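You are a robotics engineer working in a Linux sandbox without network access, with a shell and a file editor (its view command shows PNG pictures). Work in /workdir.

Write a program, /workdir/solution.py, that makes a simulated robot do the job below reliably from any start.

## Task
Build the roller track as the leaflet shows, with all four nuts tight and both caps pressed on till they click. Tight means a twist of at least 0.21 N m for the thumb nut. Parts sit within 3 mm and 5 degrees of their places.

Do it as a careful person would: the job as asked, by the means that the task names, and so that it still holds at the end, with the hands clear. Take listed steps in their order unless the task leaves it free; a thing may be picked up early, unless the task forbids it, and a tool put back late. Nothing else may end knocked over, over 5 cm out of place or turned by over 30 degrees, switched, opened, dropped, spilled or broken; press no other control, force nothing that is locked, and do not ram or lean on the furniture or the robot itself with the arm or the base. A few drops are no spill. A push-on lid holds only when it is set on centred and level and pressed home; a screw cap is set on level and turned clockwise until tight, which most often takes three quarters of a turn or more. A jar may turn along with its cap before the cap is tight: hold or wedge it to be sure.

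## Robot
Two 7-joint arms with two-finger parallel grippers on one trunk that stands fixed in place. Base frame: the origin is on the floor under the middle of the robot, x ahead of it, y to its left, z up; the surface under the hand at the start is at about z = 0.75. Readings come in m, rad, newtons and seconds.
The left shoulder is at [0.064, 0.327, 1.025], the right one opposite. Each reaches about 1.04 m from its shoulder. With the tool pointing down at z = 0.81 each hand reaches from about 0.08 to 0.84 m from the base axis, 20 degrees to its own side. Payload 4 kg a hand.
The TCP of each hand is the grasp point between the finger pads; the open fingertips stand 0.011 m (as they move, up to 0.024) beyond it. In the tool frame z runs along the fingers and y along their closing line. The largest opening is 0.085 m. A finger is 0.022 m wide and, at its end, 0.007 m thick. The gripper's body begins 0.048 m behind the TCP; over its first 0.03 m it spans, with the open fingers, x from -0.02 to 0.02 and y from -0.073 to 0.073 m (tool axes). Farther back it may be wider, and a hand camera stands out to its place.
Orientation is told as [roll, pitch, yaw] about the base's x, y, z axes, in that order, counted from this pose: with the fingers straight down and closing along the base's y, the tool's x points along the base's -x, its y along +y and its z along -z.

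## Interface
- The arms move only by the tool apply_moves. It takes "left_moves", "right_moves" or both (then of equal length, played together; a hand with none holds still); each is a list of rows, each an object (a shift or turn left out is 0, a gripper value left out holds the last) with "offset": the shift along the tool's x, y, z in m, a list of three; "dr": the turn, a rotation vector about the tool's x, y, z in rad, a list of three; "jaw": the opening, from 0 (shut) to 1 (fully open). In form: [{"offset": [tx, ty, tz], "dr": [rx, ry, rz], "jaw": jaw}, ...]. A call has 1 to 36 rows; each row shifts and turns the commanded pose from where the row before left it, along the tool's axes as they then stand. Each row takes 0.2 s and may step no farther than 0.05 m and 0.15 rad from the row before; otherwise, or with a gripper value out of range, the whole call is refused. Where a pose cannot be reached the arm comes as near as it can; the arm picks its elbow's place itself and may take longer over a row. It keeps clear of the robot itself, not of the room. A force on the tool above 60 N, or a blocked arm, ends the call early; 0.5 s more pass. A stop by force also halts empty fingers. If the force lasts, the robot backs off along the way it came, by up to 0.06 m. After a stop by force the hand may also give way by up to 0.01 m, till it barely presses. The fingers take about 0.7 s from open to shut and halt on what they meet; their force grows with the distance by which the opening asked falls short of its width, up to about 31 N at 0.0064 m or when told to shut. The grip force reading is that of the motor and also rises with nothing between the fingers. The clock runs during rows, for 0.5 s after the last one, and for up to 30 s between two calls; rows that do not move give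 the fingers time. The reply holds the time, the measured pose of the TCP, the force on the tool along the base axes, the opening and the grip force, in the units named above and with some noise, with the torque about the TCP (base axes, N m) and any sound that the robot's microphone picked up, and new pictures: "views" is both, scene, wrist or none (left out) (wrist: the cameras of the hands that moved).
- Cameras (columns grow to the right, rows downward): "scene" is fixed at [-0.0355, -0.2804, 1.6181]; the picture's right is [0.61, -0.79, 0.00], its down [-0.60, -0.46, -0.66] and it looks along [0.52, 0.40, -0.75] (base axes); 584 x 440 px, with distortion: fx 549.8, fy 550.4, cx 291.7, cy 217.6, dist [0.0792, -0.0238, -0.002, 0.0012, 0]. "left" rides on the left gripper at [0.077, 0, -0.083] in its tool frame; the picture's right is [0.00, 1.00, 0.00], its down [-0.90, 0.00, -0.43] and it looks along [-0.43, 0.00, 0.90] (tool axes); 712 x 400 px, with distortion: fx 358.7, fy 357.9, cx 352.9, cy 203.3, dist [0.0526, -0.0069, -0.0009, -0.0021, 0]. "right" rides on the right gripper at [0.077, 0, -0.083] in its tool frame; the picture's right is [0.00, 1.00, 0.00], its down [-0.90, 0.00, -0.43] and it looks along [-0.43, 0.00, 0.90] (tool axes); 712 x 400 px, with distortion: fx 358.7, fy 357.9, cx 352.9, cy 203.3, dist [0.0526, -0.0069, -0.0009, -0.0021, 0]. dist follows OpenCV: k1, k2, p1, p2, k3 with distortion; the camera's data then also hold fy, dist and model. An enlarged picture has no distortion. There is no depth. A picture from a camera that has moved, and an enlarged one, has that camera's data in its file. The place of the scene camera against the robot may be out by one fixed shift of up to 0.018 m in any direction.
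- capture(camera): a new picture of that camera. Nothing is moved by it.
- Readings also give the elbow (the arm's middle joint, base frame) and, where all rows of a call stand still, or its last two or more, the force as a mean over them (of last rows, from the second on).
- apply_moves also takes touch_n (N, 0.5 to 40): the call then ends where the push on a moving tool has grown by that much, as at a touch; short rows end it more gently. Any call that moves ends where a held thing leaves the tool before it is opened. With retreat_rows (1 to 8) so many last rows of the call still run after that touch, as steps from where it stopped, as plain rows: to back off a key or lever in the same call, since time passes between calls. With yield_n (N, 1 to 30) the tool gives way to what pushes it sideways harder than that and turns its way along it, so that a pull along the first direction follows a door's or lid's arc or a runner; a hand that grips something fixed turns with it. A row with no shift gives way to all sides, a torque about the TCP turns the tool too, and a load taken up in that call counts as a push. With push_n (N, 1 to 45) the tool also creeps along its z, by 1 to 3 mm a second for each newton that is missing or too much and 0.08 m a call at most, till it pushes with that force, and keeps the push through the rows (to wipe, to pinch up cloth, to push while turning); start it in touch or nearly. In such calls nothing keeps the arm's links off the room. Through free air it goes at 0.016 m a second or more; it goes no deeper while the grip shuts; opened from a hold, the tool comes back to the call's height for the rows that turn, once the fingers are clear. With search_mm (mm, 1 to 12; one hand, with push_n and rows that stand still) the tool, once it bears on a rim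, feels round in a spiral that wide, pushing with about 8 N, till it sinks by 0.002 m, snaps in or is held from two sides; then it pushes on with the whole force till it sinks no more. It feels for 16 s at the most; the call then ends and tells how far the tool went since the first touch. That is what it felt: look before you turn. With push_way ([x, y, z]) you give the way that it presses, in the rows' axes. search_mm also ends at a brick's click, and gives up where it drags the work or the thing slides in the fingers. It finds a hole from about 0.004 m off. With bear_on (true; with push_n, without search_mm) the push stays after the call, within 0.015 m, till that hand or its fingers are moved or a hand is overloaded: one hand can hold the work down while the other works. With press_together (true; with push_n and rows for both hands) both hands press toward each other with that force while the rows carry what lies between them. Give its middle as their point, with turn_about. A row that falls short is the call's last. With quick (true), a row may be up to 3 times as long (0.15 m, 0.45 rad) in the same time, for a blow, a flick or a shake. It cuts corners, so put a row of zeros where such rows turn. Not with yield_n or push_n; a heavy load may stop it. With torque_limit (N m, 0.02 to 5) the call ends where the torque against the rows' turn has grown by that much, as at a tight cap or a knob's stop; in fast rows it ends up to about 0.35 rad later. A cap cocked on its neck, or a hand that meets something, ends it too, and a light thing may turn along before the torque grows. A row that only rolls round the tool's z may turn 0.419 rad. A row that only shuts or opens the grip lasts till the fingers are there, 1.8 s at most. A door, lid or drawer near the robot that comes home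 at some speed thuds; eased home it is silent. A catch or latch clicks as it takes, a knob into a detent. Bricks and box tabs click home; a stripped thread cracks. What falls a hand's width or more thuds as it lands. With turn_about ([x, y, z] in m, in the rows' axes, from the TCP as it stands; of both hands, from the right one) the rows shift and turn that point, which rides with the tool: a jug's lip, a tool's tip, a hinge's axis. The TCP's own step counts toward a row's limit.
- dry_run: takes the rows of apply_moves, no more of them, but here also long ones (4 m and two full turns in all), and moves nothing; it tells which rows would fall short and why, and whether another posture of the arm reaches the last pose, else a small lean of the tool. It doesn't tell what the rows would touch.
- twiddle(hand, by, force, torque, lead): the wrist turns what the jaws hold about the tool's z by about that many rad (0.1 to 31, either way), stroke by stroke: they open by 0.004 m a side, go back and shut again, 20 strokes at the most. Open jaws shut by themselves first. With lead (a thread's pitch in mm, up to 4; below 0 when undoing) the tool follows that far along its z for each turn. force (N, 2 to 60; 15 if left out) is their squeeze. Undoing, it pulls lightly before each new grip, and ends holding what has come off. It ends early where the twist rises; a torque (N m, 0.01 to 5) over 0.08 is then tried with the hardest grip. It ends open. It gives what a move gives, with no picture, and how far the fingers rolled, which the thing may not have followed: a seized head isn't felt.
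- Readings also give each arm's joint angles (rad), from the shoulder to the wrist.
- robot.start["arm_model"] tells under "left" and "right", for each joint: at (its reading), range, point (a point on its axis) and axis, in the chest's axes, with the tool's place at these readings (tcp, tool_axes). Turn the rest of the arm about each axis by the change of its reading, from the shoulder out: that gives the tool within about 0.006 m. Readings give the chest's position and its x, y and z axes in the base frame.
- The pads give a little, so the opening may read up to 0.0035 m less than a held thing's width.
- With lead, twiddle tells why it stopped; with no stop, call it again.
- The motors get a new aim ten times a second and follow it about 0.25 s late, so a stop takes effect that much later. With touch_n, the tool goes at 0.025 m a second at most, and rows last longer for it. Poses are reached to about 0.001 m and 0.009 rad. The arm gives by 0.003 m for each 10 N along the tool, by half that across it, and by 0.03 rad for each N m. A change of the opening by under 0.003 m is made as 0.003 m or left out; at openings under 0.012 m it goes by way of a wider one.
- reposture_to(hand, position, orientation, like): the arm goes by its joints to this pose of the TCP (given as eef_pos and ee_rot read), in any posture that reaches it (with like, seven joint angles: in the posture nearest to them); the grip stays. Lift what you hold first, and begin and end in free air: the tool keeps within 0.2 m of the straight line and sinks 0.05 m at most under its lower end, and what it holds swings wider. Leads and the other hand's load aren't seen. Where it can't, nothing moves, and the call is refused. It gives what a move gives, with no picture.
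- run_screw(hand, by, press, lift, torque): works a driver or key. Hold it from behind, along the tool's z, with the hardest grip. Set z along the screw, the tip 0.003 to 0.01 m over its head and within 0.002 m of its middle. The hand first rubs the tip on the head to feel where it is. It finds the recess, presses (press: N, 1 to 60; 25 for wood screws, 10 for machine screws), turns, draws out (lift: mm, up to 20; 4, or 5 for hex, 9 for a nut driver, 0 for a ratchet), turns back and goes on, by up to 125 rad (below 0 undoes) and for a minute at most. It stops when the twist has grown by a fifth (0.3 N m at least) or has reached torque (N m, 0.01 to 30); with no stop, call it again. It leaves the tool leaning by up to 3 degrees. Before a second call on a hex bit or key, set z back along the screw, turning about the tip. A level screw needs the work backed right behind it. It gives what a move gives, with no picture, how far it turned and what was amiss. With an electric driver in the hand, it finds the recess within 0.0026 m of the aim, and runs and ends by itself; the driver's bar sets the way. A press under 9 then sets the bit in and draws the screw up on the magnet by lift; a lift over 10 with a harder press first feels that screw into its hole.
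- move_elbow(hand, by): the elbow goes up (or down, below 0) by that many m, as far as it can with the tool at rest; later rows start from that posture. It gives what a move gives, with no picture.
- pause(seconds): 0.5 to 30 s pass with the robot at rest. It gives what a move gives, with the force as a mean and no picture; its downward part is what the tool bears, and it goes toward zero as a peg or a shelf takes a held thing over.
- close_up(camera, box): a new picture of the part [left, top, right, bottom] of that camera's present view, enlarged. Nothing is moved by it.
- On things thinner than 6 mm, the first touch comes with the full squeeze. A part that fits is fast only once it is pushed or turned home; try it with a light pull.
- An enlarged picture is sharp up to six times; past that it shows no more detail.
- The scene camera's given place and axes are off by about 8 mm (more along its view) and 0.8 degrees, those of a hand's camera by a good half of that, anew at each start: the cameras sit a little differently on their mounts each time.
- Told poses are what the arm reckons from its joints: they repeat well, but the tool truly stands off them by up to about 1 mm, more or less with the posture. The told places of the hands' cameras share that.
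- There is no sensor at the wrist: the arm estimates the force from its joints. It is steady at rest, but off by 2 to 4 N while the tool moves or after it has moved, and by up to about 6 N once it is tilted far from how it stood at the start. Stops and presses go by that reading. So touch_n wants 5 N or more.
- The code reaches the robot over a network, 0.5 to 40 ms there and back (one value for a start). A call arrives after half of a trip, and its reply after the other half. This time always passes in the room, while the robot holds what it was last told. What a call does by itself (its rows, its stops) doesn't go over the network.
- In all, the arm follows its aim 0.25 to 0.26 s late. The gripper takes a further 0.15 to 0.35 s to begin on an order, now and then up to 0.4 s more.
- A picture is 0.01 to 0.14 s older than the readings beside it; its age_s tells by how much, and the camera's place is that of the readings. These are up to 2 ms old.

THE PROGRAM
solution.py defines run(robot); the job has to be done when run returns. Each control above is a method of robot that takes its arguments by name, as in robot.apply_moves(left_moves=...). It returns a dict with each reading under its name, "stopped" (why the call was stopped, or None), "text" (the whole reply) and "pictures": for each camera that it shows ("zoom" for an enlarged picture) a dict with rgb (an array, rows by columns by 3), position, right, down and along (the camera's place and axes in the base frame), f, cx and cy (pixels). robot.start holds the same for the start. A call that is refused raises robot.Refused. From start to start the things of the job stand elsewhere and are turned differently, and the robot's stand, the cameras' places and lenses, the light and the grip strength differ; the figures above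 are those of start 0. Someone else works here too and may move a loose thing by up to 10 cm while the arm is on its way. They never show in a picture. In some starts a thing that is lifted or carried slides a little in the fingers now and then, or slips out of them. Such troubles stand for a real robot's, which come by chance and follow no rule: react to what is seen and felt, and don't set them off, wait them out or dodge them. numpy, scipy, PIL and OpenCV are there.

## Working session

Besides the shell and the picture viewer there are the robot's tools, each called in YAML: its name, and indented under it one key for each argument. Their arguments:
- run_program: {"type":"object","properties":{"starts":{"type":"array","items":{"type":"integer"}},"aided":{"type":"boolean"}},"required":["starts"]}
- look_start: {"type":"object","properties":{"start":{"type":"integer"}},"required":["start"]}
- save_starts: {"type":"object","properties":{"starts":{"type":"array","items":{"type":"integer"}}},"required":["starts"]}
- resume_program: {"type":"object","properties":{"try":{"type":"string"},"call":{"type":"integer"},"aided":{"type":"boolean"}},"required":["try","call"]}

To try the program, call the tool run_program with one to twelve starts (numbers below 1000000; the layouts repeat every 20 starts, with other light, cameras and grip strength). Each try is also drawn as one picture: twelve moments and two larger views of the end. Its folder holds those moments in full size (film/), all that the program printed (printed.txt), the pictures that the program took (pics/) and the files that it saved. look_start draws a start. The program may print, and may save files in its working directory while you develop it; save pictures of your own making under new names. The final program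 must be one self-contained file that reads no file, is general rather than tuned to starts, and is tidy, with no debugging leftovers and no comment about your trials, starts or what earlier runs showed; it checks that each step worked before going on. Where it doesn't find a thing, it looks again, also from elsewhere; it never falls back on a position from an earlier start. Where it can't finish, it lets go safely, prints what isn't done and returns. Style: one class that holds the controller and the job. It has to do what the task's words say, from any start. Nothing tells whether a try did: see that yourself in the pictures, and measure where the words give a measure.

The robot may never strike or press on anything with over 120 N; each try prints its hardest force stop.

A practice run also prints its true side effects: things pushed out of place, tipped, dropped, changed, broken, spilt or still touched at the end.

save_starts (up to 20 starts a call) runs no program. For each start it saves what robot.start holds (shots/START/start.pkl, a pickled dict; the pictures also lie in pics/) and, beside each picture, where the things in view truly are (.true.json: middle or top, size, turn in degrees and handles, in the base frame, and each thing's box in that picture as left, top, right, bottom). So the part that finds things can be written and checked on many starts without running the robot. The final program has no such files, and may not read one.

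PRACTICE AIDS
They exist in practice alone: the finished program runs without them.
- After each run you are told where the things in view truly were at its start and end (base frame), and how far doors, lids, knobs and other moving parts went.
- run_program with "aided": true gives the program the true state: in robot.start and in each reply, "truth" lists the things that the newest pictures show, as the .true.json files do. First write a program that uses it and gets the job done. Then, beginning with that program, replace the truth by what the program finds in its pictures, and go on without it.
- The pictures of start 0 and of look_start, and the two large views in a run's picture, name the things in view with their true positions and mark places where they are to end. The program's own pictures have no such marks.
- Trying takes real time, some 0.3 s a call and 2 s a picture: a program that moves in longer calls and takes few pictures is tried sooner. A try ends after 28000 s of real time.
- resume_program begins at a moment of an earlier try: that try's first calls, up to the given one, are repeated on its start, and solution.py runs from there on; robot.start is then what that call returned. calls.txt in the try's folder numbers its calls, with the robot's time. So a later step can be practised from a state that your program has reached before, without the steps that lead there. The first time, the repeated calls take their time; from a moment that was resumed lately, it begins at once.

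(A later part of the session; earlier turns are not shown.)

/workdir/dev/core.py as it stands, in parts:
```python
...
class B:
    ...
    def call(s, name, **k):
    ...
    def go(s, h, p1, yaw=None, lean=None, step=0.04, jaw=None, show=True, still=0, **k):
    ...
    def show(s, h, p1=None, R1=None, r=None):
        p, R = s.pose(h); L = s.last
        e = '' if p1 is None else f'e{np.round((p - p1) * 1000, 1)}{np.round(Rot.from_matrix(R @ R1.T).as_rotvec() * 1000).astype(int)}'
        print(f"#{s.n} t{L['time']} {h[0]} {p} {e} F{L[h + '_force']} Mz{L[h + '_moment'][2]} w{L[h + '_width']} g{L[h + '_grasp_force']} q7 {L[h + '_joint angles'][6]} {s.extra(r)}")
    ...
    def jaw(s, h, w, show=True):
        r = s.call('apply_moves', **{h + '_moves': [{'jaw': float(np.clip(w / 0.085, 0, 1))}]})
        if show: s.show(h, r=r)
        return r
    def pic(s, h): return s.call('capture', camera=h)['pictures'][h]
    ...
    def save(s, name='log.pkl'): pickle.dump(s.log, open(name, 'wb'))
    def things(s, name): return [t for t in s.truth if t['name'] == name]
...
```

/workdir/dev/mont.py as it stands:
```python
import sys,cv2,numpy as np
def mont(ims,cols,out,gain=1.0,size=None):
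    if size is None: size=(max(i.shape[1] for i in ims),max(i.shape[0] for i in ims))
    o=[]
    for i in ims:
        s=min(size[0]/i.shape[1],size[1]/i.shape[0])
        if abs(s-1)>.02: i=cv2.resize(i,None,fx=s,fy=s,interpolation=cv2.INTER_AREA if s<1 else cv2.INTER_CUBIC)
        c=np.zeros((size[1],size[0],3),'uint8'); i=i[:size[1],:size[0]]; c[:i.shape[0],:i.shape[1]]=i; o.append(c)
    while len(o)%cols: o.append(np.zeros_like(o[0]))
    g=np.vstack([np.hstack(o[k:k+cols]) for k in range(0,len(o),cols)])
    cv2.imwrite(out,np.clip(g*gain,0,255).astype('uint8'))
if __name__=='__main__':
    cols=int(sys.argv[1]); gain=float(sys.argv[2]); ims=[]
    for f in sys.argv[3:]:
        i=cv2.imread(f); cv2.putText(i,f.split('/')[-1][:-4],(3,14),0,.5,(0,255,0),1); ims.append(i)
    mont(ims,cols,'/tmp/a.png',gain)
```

```bash
cd /workdir; grep -v "name" runs/007_start0/printed.txt | cut -c1-330 | head -50 | awk 'NR==1||NR>40{print;next}{printf "%s ; ",$0}'; P=runs/007_start0/pics; ls $P/*.png | tr '\n' ' ' | sed 's#runs/007_start0/pics/##g'; python3 dev/mont.py 2 1.5 $(ls $P/*right.png $P/*zoom.png| sort | tail -11 | sed -n '1,4p;6p;9p')
```

```text
#1 t154.2 r [ 0.5785 -0.1559  0.8669] e[-0.5 -0.9  0.9][ 3 -1  5] F[-1.1, 0.3, -0.2] Mz-0.06 w0.0451 g0.0 q7 1.342 
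pause [ 0.   0.  -0.2] [2. 2. 5.] 155.7 ; pause [ 0.   0.  -0.2] [2. 2. 5.] 157.2 ; +x [ 0.   1.6 -0.3] [2. 2. 5.] 158.7 ; +x [ 0.   1.5 -1.1] [2. 2. 5.] 159.4 ; +x [ 0.   1.5 -0.9] [2. 2. 5.] 160.1 ; +x [ 0.   1.5 -1. ] [2. 2. 5.] 160.8 ; +x [ 0.   1.5 -1. ] [2. 2. 5.] 161.5 ; +x [-0.8  2.6 -1.4] [2. 2. 5.] 162.3 ; +x [-0.7  2.5 -1.2] [2. 2. 5.] 163.0 ; +x [-0.7  2.5 -1.3] [2. 2. 5.] 163.7 ; -x [-0.7  2.5 -1.3] [2. 2. 5.] 164.4 ; -x [-0.7  2.5 -1.3] [2. 2. 5.] 165.1 ; -x [-0.7  2.5 -1.3] [2. 2. 5.] 165.8 ; -x [-0.1  1.4 -0.9] [2. 2. 5.] 166.6 ; -x [-0.2  1.5 -1.1] [2. 2. 5.] 167.3 ; -x [-0.2  1.5 -1. ] [2. 2. 5.] 168.0 ; -x [-0.2  1.5 -1. ] [2. 2. 5.] 168.7 ; -x [-0.2  1.5 -1. ] [2. 2. 5.] 169.4 ; there and back [-0.5  1.2 -1.2] [2. 3. 5.] 170.5 ;    pause [-0.1  0.8 -1.2] [2. 2. 5.] 172.0 ; there and back [-0.2  1.  -1.1] [4. 2. 5.] 172.9 ;    pause [-0.2  1.  -1.2] [2. 2. 5.] 174.4 ; there and back [ 0.   0.5 -0.8] [2. 2. 5.] 175.3 ;    pause [ 0.2  0.8 -1.1] [2. 2. 5.] 176.8 ; there and back [ 0.3  1.1 -1. ] [ 2.  0. -0.] 177.9 ;    pause [ 0.3  0.8 -1. ] [ 2.  0. -0.] 179.4 ; there and back [-0.4  0.5 -0.9] [ 0.  2. -1.] 180.3 ;    pause [-0.3  0.5 -0.7] [ 2.  0. -1.] 181.9 ; there and back [ 0.2  1.1 -0.8] [ 2.  0. -0.] 182.9 ;    pause [ 0.1  0.8 -0.7] [ 2.  0. -0.] 184.4 ; there and back [ 0.3  2.1 -0.1] [ 2.  0. -0.] 185.3 ;    pause [ 0.   1.8 -0.6] [ 2.  0. -0.] 186.9 ; +rz [ 0.   1.7 -0.6] [ 2.  0. -0.] 187.6 ; +rz [ 0.   1.7 -0.5] [ 2.  0. -0.] 188.3 ; +rz [ 0.   1.8 -0.5] [ 2.  0. -0.] 189.0 ; +rz [ 0.5  1.  -0.8] [  2.   2. -10.] 189.7 ; +rz [ 0.3  1.4 -0.6] [ 2.  0. -8.] 190.4 ; +rz [ 0.3  1.4 -0.7] [ 2.  0. -8.] 191.2 ; #41 t192.7 r [ 0.5785 -0.1554  0.785 ] e[-0.5 -0.4  0. ][ 1  3 -1] F[-1.3, -0.2, 0.9] Mz-0.05 w0.0451 g0.0 q7 1.274  ; #42 t193.8 r [ 0.5789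 -0.1554  0.7852]  F[-1.2, -0.3, 1.0] Mz-0.07 w0.0281 g30.6 q7 1.274 
#44 t195.1 r [ 0.5788 -0.1549  0.8862] e[-0.2  0.1  0.2][ 1  3 -1] F[-0.3, 0.6, -0.5] Mz-0.13 w0.0281 g31.2 q7 1.347 
#46 t196.8 r [0.5942 0.0404 0.8796] e[-0.8  0.4 -1.4][ 0 -4  2] F[-1.0, -0.3, 0.4] Mz-0.16 w0.0281 g30.2 q7 1.735 
#47 t197.9 r [0.5952 0.0395 0.8553] e[ 0.2 -0.5  0.3][-1 -2  1] F[-1.7, 0.5, 1.4] Mz-0.13 w0.0281 g30.7 q7 1.719 
#50 t203.6 r [0.5949 0.0395 0.8448]  F[-1.1, 2.2, 1.5] Mz-0.13 w0.0281 g31.0 q7 1.702 the right tool went since the first touch: [-0.0001, -0.0001, -0.0003] | stopped in row 6 (right hand): it sank and bears again, or is held from two sides; the commanded pose is now the measured one STOP stopped in row 6 (right hand): it sank a
#52 t268.0 r [0.5946 0.0393 0.8431]  F[0.1, 1.1, 1.9] Mz-0.09 w0.042 g0.0 q7 -2.676 fingers rolled: 17.453 | strokes: 6
122.09416365623474
#54 t327.6 r [0.5955 0.0399 0.8417]  F[-1.8, -0.7, 0.8] Mz-0.11 w0.042 g0.0 q7 -2.822 fingers rolled: 12.741 | strokes: 5
111.47400951385498
#56 t379.9 r [0.5951 0.0395 0.8422]  F[-1.4, 0.7, -0.6] Mz-0.05 w0.0425 g0.0 q7 -0.574 fingers rolled: 7.522 | strokes: 5 | stopped: the twist at the wrist rose to the torque asked for STOP the twist at the wrist rose to the torque asked for
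123_right.png 168_right.png 171_right.png 174_right.png 175_zoom.png 177_right.png 180_right.png 183_right.png 186_right.png 188_right.png 191_right.png 
```

View /tmp/a.png

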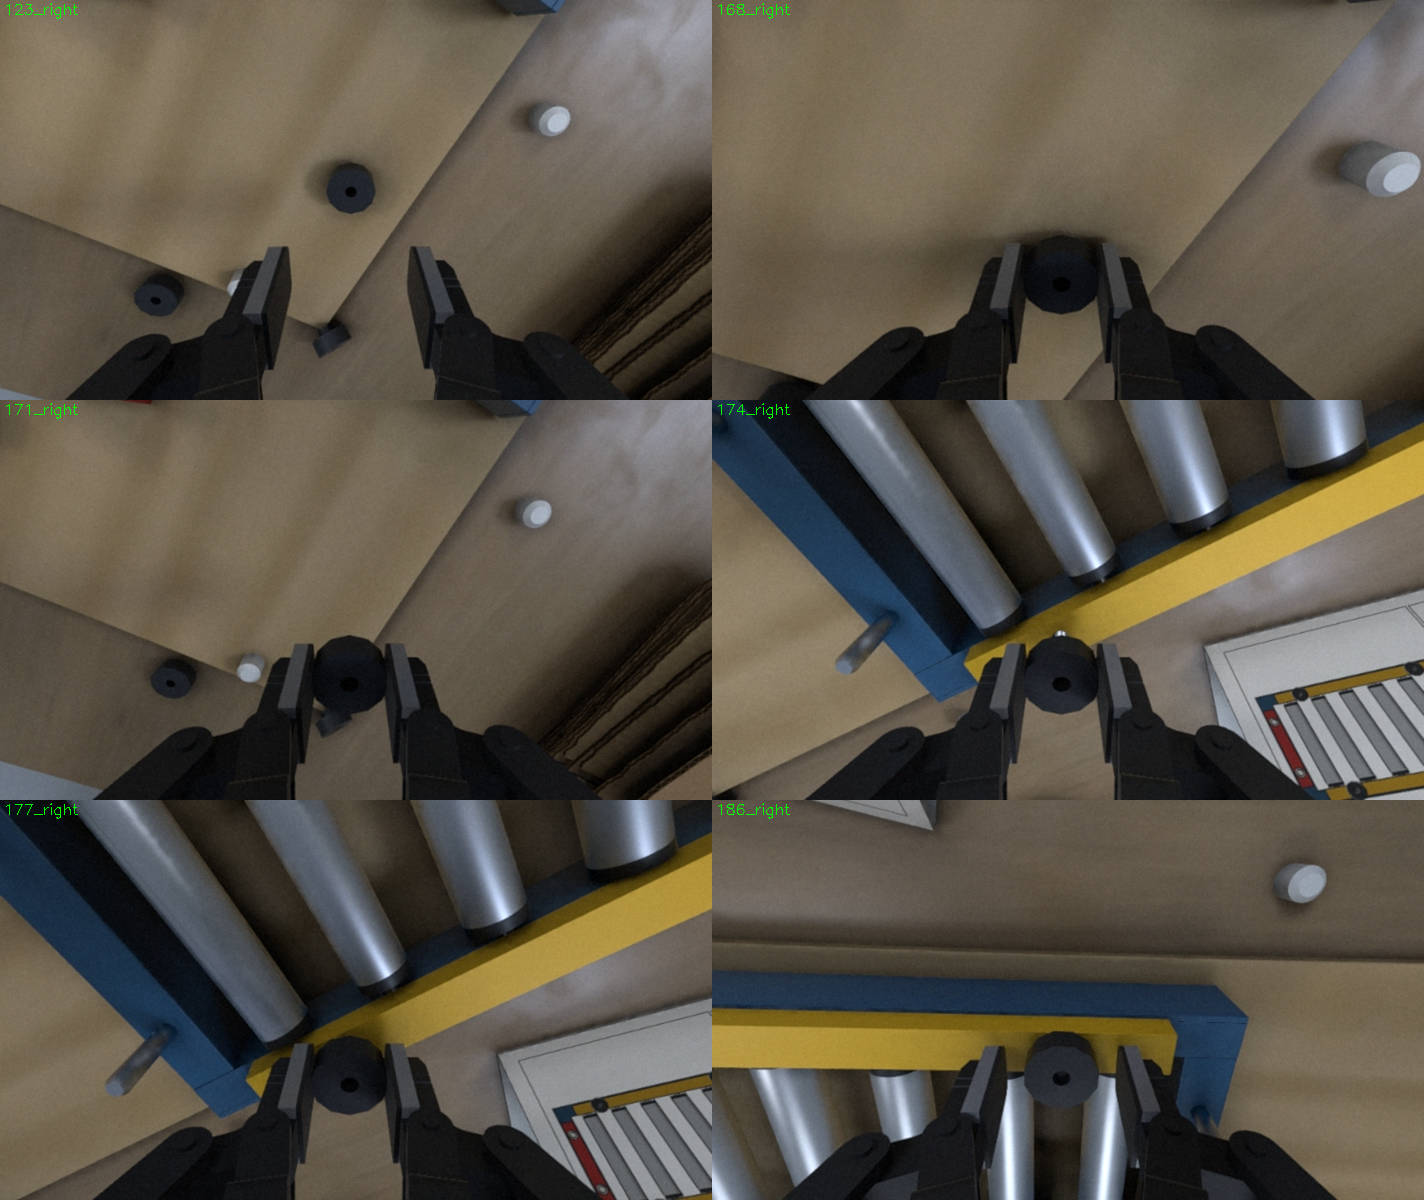

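```bash
cd /workdir
cat > dev/e5.py <<'E'
def run(robot):
    print('wall', time.strftime('%X'))
    b = B(robot); H = np.pi / 2; h = 'right'
    def T(n): return [(t['centre'], t['yaw'], t['tilt']) for t in b.things(n)]
    f = np.array(b.things('track frame')[0]['centre']); f[2] = 0
    st = b.things('end stop')[0]; caps = [np.array(t['centre']) for t in b.things('peg cap')]; nuts = sorted(b.things('thumb nut'), key=lambda t: -t['centre'][2])
    b.go('left', [0.38, 0.40, 1.05], 0.8, show=False)
    c = np.array(st['centre']); y = np.radians(st['yaw'] + 90); y = -0.1 - (-0.1 - y) % np.pi
    b.go(h, c + [0, 0, 0.12], y, jaw=0.04, show=False); b.pic(h)
    b.go(h, c + [0, 0, 0.016], y, step=0.02); b.jaw(h, 0)
    b.go(h, c + [0, 0, 0.14], y, show=False); b.pic(h)
    t = f + [0, -0.153, 0.798 + 0.015 + 0.016]
    b.go(h, t + [0, 0, 0.07], 0, show=False); b.go(h, t + [0, 0, 0.043], 0, step=0.01); b.pic(h)
    b.go(h, t + [0, 0, -0.003], 0, step=0.004, touch_n=8); b.jaw(h, 0.034, False); b.go(h, t + [0, 0, 0.07], 0, show=False); b.pic(h); print(T('end stop'))
    for k, c in enumerate(caps):
        b.go(h, [c[0], c[1], 0.9], -0.8, jaw=0.034, show=False); b.pic(h)
        b.go(h, c + [0, 0, 0.019], -0.8, step=0.02); b.jaw(h, 0)
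        b.go(h, [c[0], c[1], 0.9], -0.8, show=False); b.pic(h)
        t = f + [0.045 * (2 * k - 1), -0.153, 0.837 + 0.027]
        b.go(h, t + [0, 0, 0.03], 0, show=False); b.go(h, t + [0, 0, 0.003], 0, step=0.01); b.pic(h); print(T('peg cap'))
        if k == 0:
            for i in range(9): b.go(h, t + [0, 0, -0.002 * i], 0, step=0.002, still=2)
        else:
            r = b.call('apply_moves', right_moves=[{}] * 6, push_n=35, search_mm=3); b.show(h, r=r)
        b.pic(h); print(T('peg cap'))
        b.jaw(h, 0.034); b.go(h, t + [0, 0, 0.05], 0, show=False); b.pic(h); print(T('peg cap'))
    n = nuts[0]; c = np.array(n['centre']); y = -1.0 + (np.radians(n['yaw']) + 1.0 + np.pi / 12) % (np.pi / 6) - np.pi / 12 + np.pi / 12
    b.go(h, [c[0], c[1], 0.9], y, jaw=0.045, show=False)
    b.go(h, c + [0, 0, 0.019], y, step=0.02); b.jaw(h, 0)
    b.go(h, [c[0], c[1], 0.9], y, show=False)
    t = f + [-0.085, -0.085, 0.824 + 0.027]
    b.go(h, t + [0, 0, 0.03], -0.2, show=False); b.go(h, t + [0.0015, 0.0015, 0.003], -0.2, step=0.01)
    r = b.call('apply_moves', right_moves=[{}] * 6, push_n=8, search_mm=3); b.show(h, r=r); b.pic(h); print(T('thumb nut'))
    for i in range(4):
        r = b.call('apply_moves', right_moves=[{'dr': [0, 0, np.pi / 8]}] * 8, torque_limit=0.3); b.show(h, r=r); print(b.dt)
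        r = b.call('apply_moves', right_moves=[{'jaw': 0.036 / 0.085}] + [{'dr': [0, 0, -np.pi / 8]}] * 8 + [{'offset': [0, 0, 0.0005]}, {'jaw': 0}]); b.show(h, r=r); print(b.dt)
    b.pic(h); print(T('thumb nut'))
    r = b.call('twiddle', hand=h, by=1.5, lead=1.0, torque=0.3); b.show(h, r=r)
    r = b.call('twiddle', hand=h, by=1.0, lead=1.0, torque=0.3); b.show(h, r=r)
    b.go(h, t + [0, 0, 0.06], show=False); b.pic(h); print(T('thumb nut'), T('track frame'))
    t = f + [0.0865, 0.015, 0.80]
    b.go(h, t + [0, 0, 0.1], -H, jaw=0.04, show=False); b.go(h, t, -H); b.jaw(h, 0)
    b.go(h, t + [0, -0.06, 0], -H, step=0.005); b.jaw(h, 0.04, False); b.go(h, t + [0, -0.06, 0.15], -H, show=False)
    b.save(); print('wall', time.strftime('%X'))
E
cat dev/core.py dev/e5.py > solution.py
```

```text
(no output)
```

run_program:
  starts: [8,13]
  aided: true

```text
start 8: the program ran to its end; ended at 137 s after 77 calls; force stops 0; side effects: none; picture: runs/008_start8/film.png
truly, at the start (base frame, m): track frame middle [0.51, 0.025, 0.797], turned -90.0 degrees; steel roller middle [0.32, 0.325, 0.774], turned 0.0 degrees; steel roller middle [0.374, 0.325, 0.774], turned 0.0 degrees; steel roller middle [0.428, 0.325, 0.774], turned 0.0 degrees; steel roller middle [0.482, 0.325, 0.774], turned 0.0 degrees; steel roller middle [0.536, 0.325, 0.774], turned 0.0 degrees; steel roller middle [0.59, 0.325, 0.774], turned 0.0 degrees; guide rail middle [0.37, 0.03, 0.765], turned -90.0 degrees; guide rail middle [0.318, 0.03, 0.765], turned -90.0 degrees; end stop middle [0.38, -0.2, 0.773], turned 60.0 degrees; thumb nut middle [0.549, -0.276, 0.766], turned -57.0 degrees; thumb nut middle [0.495, -0.363, 0.766], turned -166.0 degrees; peg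 cap middle [0.436, -0.286, 0.766], turned -19.0 degrees; thumb nut middle [0.635, -0.23, 0.758], turned -106.0 degrees; thumb nut middle [0.325, -0.324, 0.766], turned 51.0 degrees; peg cap middle [0.631, -0.318, 0.758], turned 167.0 degrees
truly, at the end (base frame, m): track frame middle [0.51, -0.023, 0.797], turned -93.0 degrees; steel roller middle [0.321, 0.321, 0.774], turned 0.0 degrees; steel roller middle [0.375, 0.321, 0.774], turned 0.0 degrees; steel roller middle [0.429, 0.321, 0.774], turned 0.0 degrees; steel roller middle [0.483, 0.321, 0.774], turned 0.0 degrees; steel roller middle [0.537, 0.321, 0.774], turned 0.0 degrees; steel roller middle [0.591, 0.321, 0.774], turned 0.0 degrees; guide rail middle [0.37, 0.026, 0.765], turned -90.0 degrees; guide rail middle [0.318, 0.026, 0.765], turned -90.0 degrees; end stop middle [0.502, -0.175, 0.813], turned 87.0 degrees; thumb nut middle [0.421, -0.104, 0.824], turned -174.0 degrees; peg cap middle [0.457, -0.173, 0.836], turned 29.0 degrees; thumb nut middle [0.635, -0.23, 0.758], turned -106.0 degrees; thumb nut middle [0.324, -0.328, 0.766], turned 51.0 degrees; peg cap middle [0.547, -0.178, 0.836], turned -150.0 degrees; track board middle [0.455, 0.025, 0.763], turned -90.0 degrees
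truly, parts that move: flat cup carton second long base flap turns from 90 (shut) to 0 (open) degrees: 0 at the start, 0 to 0 on the way, 0 at the end; flat sock carton second long base flap turns from 90 (shut) to 0 (open) degrees: -0 at the start, -0 to -0 on the way, -0 at the end; flat cup carton first short base flap turns from 90 (shut) to 0 (open) degrees: 0.1 at the start, 0.1 to 0.1 on the way, 0.1 at the end
52 t68.7 r [ 0.5493 -0.2768  0.7843] e[ 0.3 -0.8 -0.7][-5 -5  4] F[-0.5, -0.4, 0.9] Mz0.2 w0.0448 g0.1 q7 1.937 
#53 t70.3 r [ 0.5492 -0.277   0.7851]  F[-0.5, 0.0, 0.6] Mz0.11 w0.028 g33.7 q7 1.937 
#56 t74.5 r [ 0.427  -0.0586  0.8535] e[ 0.5 -0.1 -0.5][-3 -1 -2] F[0.8, -1.2, 1.2] Mz0.19 w0.028 g34.0 q7 1.89 
#57 t80.1 r [ 0.425  -0.0603  0.845 ]  F[0.5, -1.3, 2.3] Mz0.17 w0.028 g33.3 q7 1.868 the right tool went since the first touch: [-0.002, -0.0016, -0.0061] | stopped in row 6 (right hand): it sank and bears again, or is held from two sides; the commanded pose is now the measured one STOP stopped in row 6 (right hand): it sank and bears again, or is held from two sides; the commanded pose is now the measured one
[([0.425, -0.06, 0.826], -27.0, 0), ([0.635, -0.23, 0.758], -106.0, 0), ([0.325, -0.324, 0.766], 51.0, 0)]
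#59 t83.1 r [ 0.4241 -0.0597  0.8444]  F[-2.8, -0.6, 0.4] Mz0.17 w0.028 g33.7 q7 -0.03 
9.351293087005615
#60 t87.7 r [ 0.4254 -0.0603  0.8446]  F[0.4, -0.9, 1.6] Mz0.08 w0.028 g33.7 q7 1.539 
6.302819490432739
#61 t90.3 r [ 0.4236 -0.0595  0.8443]  F[-3.0, -2.8, 1.0] Mz0.08 w0.028 g34.0 q7 -0.016 
7.685137987136841
#62 t94.7 r [ 0.4257 -0.0602  0.8446]  F[0.9, -1.1, 1.3] Mz0.1 w0.028 g34.4 q7 1.564 
5.1342453956604
#63 t97.3 r [ 0.4233 -0.0595  0.844 ]  F[-4.2, -1.7, 0.8] Mz0.09 w0.028 g34.4 q7 0.003 
7.100471258163452
#64 t102.6 r [ 0.4255 -0.0602  0.8442]  F[0.2, -1.8, 0.7] Mz0.0 w0.028 g32.9 q7 1.58 
6.0324578285217285
#65 t105.7 r [ 0.4235 -0.0595  0.8435]  F[-4.2, -1.8, 0.9] Mz0.1 w0.028 g33.7 q7 0.017 
10.118616819381714
#66 t111.2 r [ 0.425  -0.0599  0.8428]  F[0.4, -0.8, 1.4] Mz0.08 w0.028 g33.8 q7 1.595 
8.444879293441772
[([0.425, -0.06, 0.824], -28.0, 0), ([0.635, -0.23, 0.758], -106.0, 0), ([0.325, -0.324, 0.766], 51.0, 0)]
#68 t118.3 r [ 0.4245 -0.0603  0.8425]  F[0.3, -0.9, -0.4] Mz0.01 w0.0416 g0.1 q7 0.44 fingers rolled: 1.501 | strokes: 2
#69 t124.6 r [ 0.4241 -0.0601  0.8426]  F[0.2, -0.1, 1.2] Mz0.02 w0.042 g0.1 q7 -0.347 fingers rolled: 0.995 | strokes: 1
[([0.425, -0.06, 0.824], -171.0, 0), ([0.635, -0.23, 0.758], -106.0, 0), ([0.325, -0.324, 0.766], 51.0, 0)] [([0.51, 0.025, 0.797], -90.0, 0)]
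#73 t129.2 r [0.5968 0.0409 0.8   ] e[0.3 0.9 0. ][ 6 -4 -1] F[0.3, -0.4, 0.4] Mz0.02 w0.042 g0.0 q7 0.773 
#74 t131.0 r [0.5964 0.0405 0.7997]  F[-1.4, -1.2, 2.1] Mz0.1 w0.0208 g34.1 q7 0.775 
#75 t134.1 r [ 0.5966 -0.0145  0.7993] e[ 0.1  5.5 -0.7][ 16  -4 -17] F[0.3, 9.0, 1.0] Mz-0.73 w0.0216 g34.1 q7 0.805 
wall 21:47:24

start 13: the program ran to its end; ended at 142 s after 77 calls; force stops 1, the hardest at 60 N; side effects: none; picture: runs/008_start13/film.png
truly, at the start (base frame, m): track frame middle [0.56, 0.025, 0.797], turned -90.0 degrees; steel roller middle [0.37, 0.325, 0.774], turned 0.0 degrees; steel roller middle [0.424, 0.325, 0.774], turned 0.0 degrees; steel roller middle [0.478, 0.325, 0.774], turned 0.0 degrees; steel roller middle [0.532, 0.325, 0.774], turned 0.0 degrees; steel roller middle [0.586, 0.325, 0.774], turned 0.0 degrees; steel roller middle [0.64, 0.325, 0.774], turned 0.0 degrees; guide rail middle [0.42, 0.03, 0.765], turned -90.0 degrees; guide rail middle [0.368, 0.03, 0.765], turned -90.0 degrees; end stop middle [0.691, -0.25, 0.765], turned 176.0 degrees; thumb nut middle [0.455, -0.218, 0.766], turned 174.0 degrees; thumb nut middle [0.353, -0.276, 0.766], turned -136.0 degrees; peg cap middle [0.415, -0.205, 0.766], turned 78.0 degrees; thumb nut middle [0.539, -0.233, 0.766], turned 148.0 degrees; thumb nut middle [0.434, -0.391, 0.758], turned -125.0 degrees; peg cap middle [0.356, -0.359, 0.766], turned 39.0 degrees
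truly, at the end (base frame, m): track frame middle [0.466, 0.058, 0.797], turned -56.0 degrees; steel roller middle [0.272, 0.314, 0.774], turned 12.0 degrees; steel roller middle [0.325, 0.325, 0.774], turned 12.0 degrees; steel roller middle [0.378, 0.335, 0.774], turned 12.0 degrees; steel roller middle [0.429, 0.352, 0.774], turned 12.0 degrees; steel roller middle [0.483, 0.36, 0.774], turned 12.0 degrees; steel roller middle [0.537, 0.366, 0.774], turned 12.0 degrees; guide rail middle [0.356, 0.009, 0.765], turned -61.0 degrees; guide rail middle [0.312, 0.017, 0.765], turned -68.0 degrees; end stop middle [0.552, -0.068, 0.813], turned -56.0 degrees; thumb nut middle [0.496, -0.031, 0.766], turned 147.0 degrees; thumb nut middle [0.38, -0.279, 0.766], turned -124.0 degrees; peg cap middle [0.514, -0.094, 0.836], turned 156.0 degrees; thumb nut middle [0.552, -0.199, 0.766], turned 159.0 degrees; thumb nut middle [0.434, -0.391, 0.758], turned -125.0 degrees; peg cap middle [0.589, -0.044, 0.836], turned 119.0 degrees
38 stopped in row 7 (right hand): the torque grew by the amount asked; the commanded pose is now the measured one STOP stopped in row 7 (right hand): the torque grew by the amount asked; the commanded pose is now the measured one
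11.944103717803955
#60 t101.8 r [ 0.4854 -0.0641  0.8234]  F[-2.3, 1.0, -1.4] Mz-0.07 w0.0 g28.9 q7 2.48 
9.91478967666626
#61 t104.6 r [ 0.4851 -0.0632  0.8227]  F[-0.6, -0.1, -1.3] Mz-0.21 w0.0 g28.6 q7 0.813 
3.939809799194336
#62 t109.2 r [ 0.4854 -0.0639  0.8225]  F[-1.2, -0.4, -0.3] Mz-0.04 w0.0 g28.8 q7 2.491 
11.88018536567688
#63 t112.0 r [ 0.4856 -0.0632  0.8231]  F[-2.0, 0.8, -2.1] Mz-0.18 w0.0 g28.8 q7 0.836 
4.900486946105957
#64 t116.4 r [ 0.486  -0.0641  0.8222]  F[0.7, 0.9, -0.7] Mz-0.18 w0.0 g30.7 q7 2.482 
8.772779703140259
#65 t119.2 r [ 0.485  -0.0637  0.8223]  F[0.3, 0.7, -1.6] Mz-0.16 w0.0 g31.2 q7 0.822 
5.58647608757019
#66 t123.4 r [ 0.4856 -0.0637  0.8216]  F[-0.3, 1.5, 1.5] Mz-0.24 w0.0 g32.5 q7 2.478 
9.159191370010376
[([0.498, -0.029, 0.766], 147.0, 180), ([0.383, -0.278, 0.766], -124.0, 0), ([0.555, -0.197, 0.766], 160.0, 0), ([0.434, -0.391, 0.758], -125.0, 0)]
#68 t125.4 r [ 0.4855 -0.0635  0.8216]  F[-0.2, 1.5, 1.5] Mz-0.23 w0.0 g31.8 q7 2.478 fingers rolled: 0.0 | strokes: 0 | stopped: the jaws are shut, and hold nothing STOP the jaws are shut, and hold nothing
#69 t127.5 r [ 0.4855 -0.0635  0.8217]  F[-0.3, 1.5, 1.6] Mz-0.24 w0.0 g31.7 q7 2.478 fingers rolled: 0.0 | strokes: 0 | stopped: the jaws are shut, and hold nothing STOP the jaws are shut, and hold nothing
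[([0.498, -0.029, 0.766], 147.0, 180), ([0.383, -0.278, 0.766], -124.0, 0), ([0.555, -0.197, 0.766], 160.0, 0), ([0.434, -0.391, 0.758], -125.0, 0)] [([0.476, 0.072, 0.797], -51.0, 0)]
#73 t134.6 r [0.6463 0.0393 0.82  ] e[-0.2 -0.7 20. ][-2  7  4] F[-2.1, -0.6, 2.2] Mz-0.21 w0.04 g0.4 q7 0.798 stops so far: 1, the hardest at 60 N | stopped in row 3 (right hand): the force on the tool passed its limit at 60 N (the readings are from after the stop); the commanded pose is now the measured one STOP stopped in row 3 (right hand): the force on the tool passed its limit at 60 N (the readings are from after the stop); the commanded pose is now the measured one
#74 t136.1 r [0.6463 0.0393 0.8199]  F[-0.2, 1.1, -1.2] Mz-0.06 w0.0 g31.6 q7 0.796 stops so far: 1, the hardest at 60 N
#75 t139.2 r [ 0.6477 -0.0089  0.8162] e[ 1.2 11.1 16.2][ 19 -16   0] F[2.8, 13.5, 14.6] Mz-0.22 w0.0 g31.6 q7 0.77 stops so far: 1, the hardest at 60 N
wall 21:47:34
```

```bash
cd /workdir; cut -c1-260 runs/008_start8/printed.txt | sed 's/; the commanded pose.*//' | head -38; echo; cut -c1-200 runs/008_start13/printed.txt | sed 's/; the commanded pose.*//' | sed -n '1,8p;18,42p'
```

```text
wall 21:43:02
#4 t5.1 r [ 0.3805 -0.1996  0.7888] e[ 0.5  0.4 -0.2][4 6 2] F[0.6, -1.1, 1.5] Mz0.04 w0.04 g0.0 q7 1.766 
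#5 t6.8 r [ 0.3804 -0.1998  0.7888]  F[0.5, -1.4, 1.5] Mz0.03 w0.02 g33.6 q7 1.766 
#9 t11.1 r [ 0.5105 -0.1289  0.8728] e[ 0.5 -0.9  0.8][ 0  6 -3] F[0.7, -0.7, -1.3] Mz0.01 w0.02 g33.8 q7 2.34 
#11 t14.5 r [ 0.5106 -0.1278  0.8287] e[0.6 0.2 2.7][ 2  4 -2] F[-0.1, -0.2, 1.8] Mz0.3 w0.02 g33.8 q7 2.302 stopped in row 12 (right hand): the force on the tool changed by as much as was asked
[([0.51, -0.127, 0.813], 90.0, 0)]
#17 t20.2 r [ 0.4357 -0.2853  0.7843] e[-0.3  0.7 -0.7][ 0  4 -1] F[-0.5, -1.5, 0.6] Mz0.02 w0.034 g0.1 q7 1.815 
#18 t21.4 r [ 0.4356 -0.2854  0.7843]  F[-0.3, -1.4, 0.7] Mz0.03 w0.0156 g33.7 q7 1.817 
#22 t25.3 r [ 0.4653 -0.128   0.8671] e[0.3 0.  0.1][2 2 7] F[0.3, -0.8, 2.3] Mz0.08 w0.0156 g33.8 q7 2.264 
[([0.466, -0.127, 0.849], 28.0, 0), ([0.631, -0.318, 0.758], 167.0, 0)]
#24 t26.6 r [ 0.4653 -0.1277  0.8638] e[ 0.3  0.3 -0.2][-7 -2 -4] F[0.3, -1.2, 2.7] Mz0.07 w0.0156 g34.2 q7 2.244 
#25 t27.7 r [ 0.4644 -0.1281  0.8628] e[-0.6 -0.1  0.8][ 2  2 -3] F[0.4, -0.9, 2.7] Mz0.04 w0.0156 g33.9 q7 2.251 
#26 t29.0 r [ 0.4645 -0.1284  0.8594] e[-0.5 -0.4 -0.6][4 0 7] F[-3.3, 0.3, 2.3] Mz0.05 w0.0156 g33.4 q7 2.257 
#27 t30.1 r [ 0.4644 -0.1282  0.8582] e[-0.6 -0.2  0.2][-5  0  0] F[-3.7, -0.3, 1.9] Mz0.05 w0.0156 g33.7 q7 2.243 
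#28 t31.4 r [ 0.4648 -0.1281  0.856 ] e[-0.2 -0.1  0. ][ 0  0 -4] F[-4.6, -1.1, 2.5] Mz0.12 w0.0156 g33.8 q7 2.239 
#29 t32.8 r [ 0.4648 -0.128   0.8559] e[-0.2  0.   1.9][-2 -2 -4] F[-5.4, -1.7, 7.0] Mz0.12 w0.0156 g33.3 q7 2.239 
#30 t34.1 r [ 0.465  -0.128   0.8558] e[0.  0.  3.8][4 4 5] F[-7.1, -3.6, 15.0] Mz0.1 w0.0156 g33.7 q7 2.253 
#31 t35.6 r [ 0.4644 -0.1282  0.8548] e[-0.6 -0.2  4.8][-3  0 -2] F[-10.9, -5.2, 23.4] Mz0.09 w0.0156 g34.5 q7 2.239 heard: snap
#32 t37.3 r [ 0.4655 -0.1283  0.8522] e[ 0.5 -0.3  4.2][-2 -3 -2] F[-11.6, -5.6, 31.2] Mz0.1 w0.0156 g33.5 q7 2.236 
[([0.465, -0.128, 0.836], 32.0, 0), ([0.631, -0.318, 0.758], 167.0, 0)]
#34 t38.8 r [ 0.4662 -0.1283  0.8514]  F[-1.0, -0.1, 1.4] Mz0.09 w0.0336 g0.0 q7 2.234 
[([0.465, -0.128, 0.836], 32.0, 0), ([0.631, -0.318, 0.758], 167.0, 0)]
#39 t44.3 r [ 0.6318 -0.3178  0.7812] e[0.8 0.2 4.2][ 4 -1  4] F[-1.3, 0.3, 8.6] Mz0.17 w0.034 g1.3 q7 2.042 
#40 t45.6 r [ 0.6296 -0.3206  0.7821]  F[-4.4, -3.0, 11.6] Mz0.11 w0.016 g33.2 q7 2.04 
#44 t50.3 r [ 0.5555 -0.1286  0.8675] e[ 0.5 -0.6  0.5][4 2 0] F[2.4, -0.7, 1.9] Mz0.04 w0.016 g33.9 q7 2.388 
[([0.465, -0.128, 0.836], 32.0, 0), ([0.555, -0.128, 0.843], -148.0, 1)]
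#46 t62.4 r [ 0.5576 -0.1274  0.8604]  F[1.3, -1.0, 1.3] Mz-0.01 w0.016 g32.9 q7 2.396 the right tool went since the first touch: [0.0018, 0.0009, -0.0012] | heard: snap | stopped in row 6 (right hand): it sank and bears again, or is held from two sides; the c
[([0.556, -0.128, 0.836], -148.0, 3)]
#48 t64.2 r [ 0.5576 -0.1274  0.8604]  F[0.8, -0.1, 0.8] Mz-0.02 w0.0336 g0.0 q7 2.396 
[([0.465, -0.128, 0.836], 32.0, 0), ([0.555, -0.128, 0.836], -148.0, 0)]
#52 t68.7 r [ 0.5493 -0.2768  0.7843] e[ 0.3 -0.8 -0.7][-5 -5  4] F[-0.5, -0.4, 0.9] Mz0.2 w0.0448 g0.1 q7 1.937 
#53 t70.3 r [ 0.5492 -0.277   0.7851]  F[-0.5, 0.0, 0.6] Mz0.11 w0.028 g33.7 q7 1.937 
#56 t74.5 r [ 0.427  -0.0586  0.8535] e[ 0.5 -0.1 -0.5][-3 -1 -2] F[0.8, -1.2, 1.2] Mz0.19 w0.028 g34.0 q7 1.89 
#57 t80.1 r [ 0.425  -0.0603  0.845 ]  F[0.5, -1.3, 2.3] Mz0.17 w0.028 g33.3 q7 1.868 the right tool went since the first touch: [-0.002, -0.0016, -0.0061] | stopped in row 6 (right hand): it sank and bears again, or is held from two sides
[([0.425, -0.06, 0.826], -27.0, 0), ([0.635, -0.23, 0.758], -106.0, 0), ([0.325, -0.324, 0.766], 51.0, 0)]
#59 t83.1 r [ 0.4241 -0.0597  0.8444]  F[-2.8, -0.6, 0.4] Mz0.17 w0.028 g33.7 q7 -0.03 
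9.351293087005615
#60 t87.7 r [ 0.4254 -0.0603  0.8446]  F[0.4, -0.9, 1.6] Mz0.08 w0.028 g33.7 q7 1.539 

wall 21:43:02
#4 t6.8 r [ 0.6903 -0.2507  0.7813] e[-0.7 -0.7  0.3][0 2 1] F[-0.9, -0.2, -0.5] Mz-0.16 w0.0405 g0.0 q7 1.243 
#5 t8.1 r [ 0.6901 -0.2504  0.7817]  F[-2.0, 0.3, 0.6] Mz-0.15 w0.02 g39.6 q7 1.236 
#9 t13.6 r [ 0.5593 -0.1282  0.8716] e[-0.7 -0.2 -0.4][ 0  2 -2] F[-0.8, 0.3, -1.3] Mz-0.19 w0.02 g39.5 q7 2.375 
#11 t16.7 r [ 0.5608 -0.128   0.8296] e[0.8 0.  3.6][ 0 -2 -2] F[-0.7, 1.9, 0.0] Mz-0.09 w0.02 g40.1 q7 2.346 stopped in row 12 (right hand): the force on the tool changed by as much as was asked; the
[([0.56, -0.128, 0.813], -90.0, 0)]
#17 t22.6 r [ 0.4149 -0.2053  0.7846] e[-0.1 -0.3 -0.4][0 4 0] F[-1.7, 0.4, 0.7] Mz-0.28 w0.034 g0.0 q7 1.555 
#18 t23.9 r [ 0.4148 -0.2053  0.7847]  F[-1.3, 0.8, 0.8] Mz-0.3 w0.016 g39.5 q7 1.555 
#31 t39.3 r [ 0.5148 -0.1278  0.8558] e[-0.2  0.2  5.8][-5 -4 -2] F[-6.1, -5.2, 22.1] Mz-0.08 w0.016 g39.7 q7 2.283 heard: snap
#32 t41.0 r [ 0.5154 -0.1282  0.8523] e[ 0.4 -0.2  4.3][ 0 -7 -3] F[-8.4, -6.5, 30.0] Mz-0.12 w0.016 g40.0 q7 2.281 
[([0.515, -0.128, 0.836], 122.0, 0), ([0.356, -0.359, 0.766], 39.0, 0)]
#34 t43.2 r [ 0.5154 -0.1282  0.8523]  F[-2.3, 1.3, -0.3] Mz-0.04 w0.034 g0.2 q7 2.279 
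[([0.515, -0.128, 0.836], 122.0, 0), ([0.356, -0.359, 0.766], 39.0, 0)]
#39 t48.3 r [ 0.3558 -0.3585  0.7844] e[-0.2  0.5 -0.6][ 0  0 -3] F[-2.0, 2.1, -1.0] Mz-0.26 w0.034 g0.0 q7 1.901 
#40 t49.6 r [ 0.3557 -0.3586  0.7845]  F[-2.1, 2.2, -0.9] Mz-0.27 w0.016 g40.0 q7 1.901 
#44 t54.4 r [ 0.6049 -0.1286  0.8668] e[-0.1 -0.6 -0.2][ 3  5 -5] F[-0.6, 1.7, 0.2] Mz-0.16 w0.016 g39.4 q7 2.426 
[([0.515, -0.128, 0.836], 122.0, 0), ([0.605, -0.128, 0.848], 84.0, 0)]
#46 t63.9 r [ 0.6011 -0.1306  0.8548]  F[-1.2, 0.0, -3.8] Mz0.04 w0.016 g40.0 q7 2.41 the right tool went since the first touch: [-0.0039, -0.0025, -0.0013] | heard: snap | stopped in row 6 (right han
[([0.512, -0.129, 0.836], 122.0, 0), ([0.602, -0.13, 0.836], 84.0, 0)]
#48 t65.0 r [ 0.6015 -0.131   0.8552]  F[-0.2, -0.7, -3.0] Mz-0.14 w0.034 g0.1 q7 2.412 
[([0.512, -0.129, 0.836], 122.0, 0), ([0.602, -0.13, 0.836], 84.0, 0)]
#52 t69.9 r [ 0.4543 -0.2185  0.7847] e[-0.7 -0.5 -0.3][-4  0  2] F[-0.3, 2.3, 1.6] Mz-0.24 w0.0448 g0.0 q7 1.536 
#53 t71.8 r [ 0.4542 -0.2187  0.7848]  F[-0.3, 2.2, 1.8] Mz-0.25 w0.0276 g39.8 q7 1.536 
#56 t75.7 r [ 0.4759 -0.0587  0.8543] e[-0.6 -0.2  0.3][ 1  3 -4] F[-2.7, 0.9, 1.0] Mz-0.23 w0.0276 g39.9 q7 1.929 
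#57 t94.7 r [ 0.489  -0.0581  0.8239]  F[-1.9, -0.4, 0.3] Mz-0.04 w0.0272 g40.1 q7 1.943 the right tool went since the first touch: [0.0133, -0.0002, -0.0268] | stopped in row 6 (right hand): it sank 
[([0.489, -0.058, 0.805], -149.0, 5), ([0.353, -0.276, 0.766], -136.0, 0), ([0.539, -0.233, 0.766], 148.0, 0), ([0.434, -0.391, 0.758], -125.0, 0)]
#59 t97.3 r [ 0.4863 -0.0639  0.8249]  F[-0.1, 0.6, -0.5] Mz-0.24 w0.0265 g39.9 q7 0.438 stopped in row 7 (right hand): the torque grew by the amount asked
11.944103717803955
#60 t101.8 r [ 0.4854 -0.0641  0.8234]  F[-2.3, 1.0, -1.4] Mz-0.07 w0.0 g28.9 q7 2.48 
9.91478967666626
#61 t104.6 r [ 0.4851 -0.0632  0.8227]  F[-0.6, -0.1, -1.3] Mz-0.21 w0.0 g28.6 q7 0.813 
3.939809799194336
#62 t109.2 r [ 0.4854 -0.0639  0.8225]  F[-1.2, -0.4, -0.3] Mz-0.04 w0.0 g28.8 q7 2.491 
```

View /workdir/runs/008_start13/film.png

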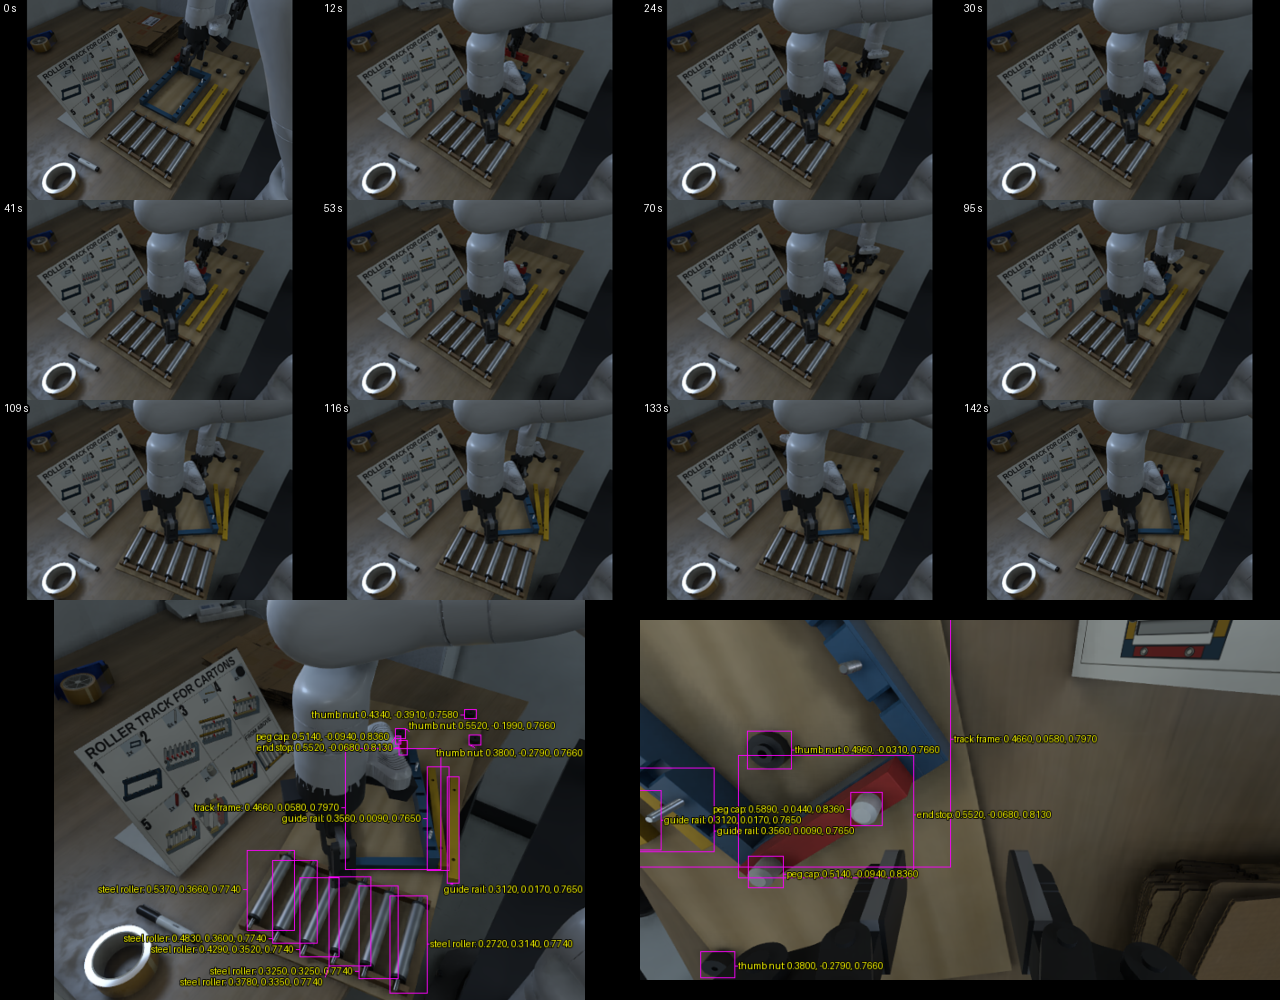

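```bash
cd /workdir
python3 - <<'E'
import sys; sys.path.insert(0,'dev')
from mont import mont
import cv2
mont([cv2.imread(f'shots/{i}/pics/000_right.png') for i in range(20)],4,'/tmp/a.png',1.0,(480,270))
E
```

```text
(no output)
```

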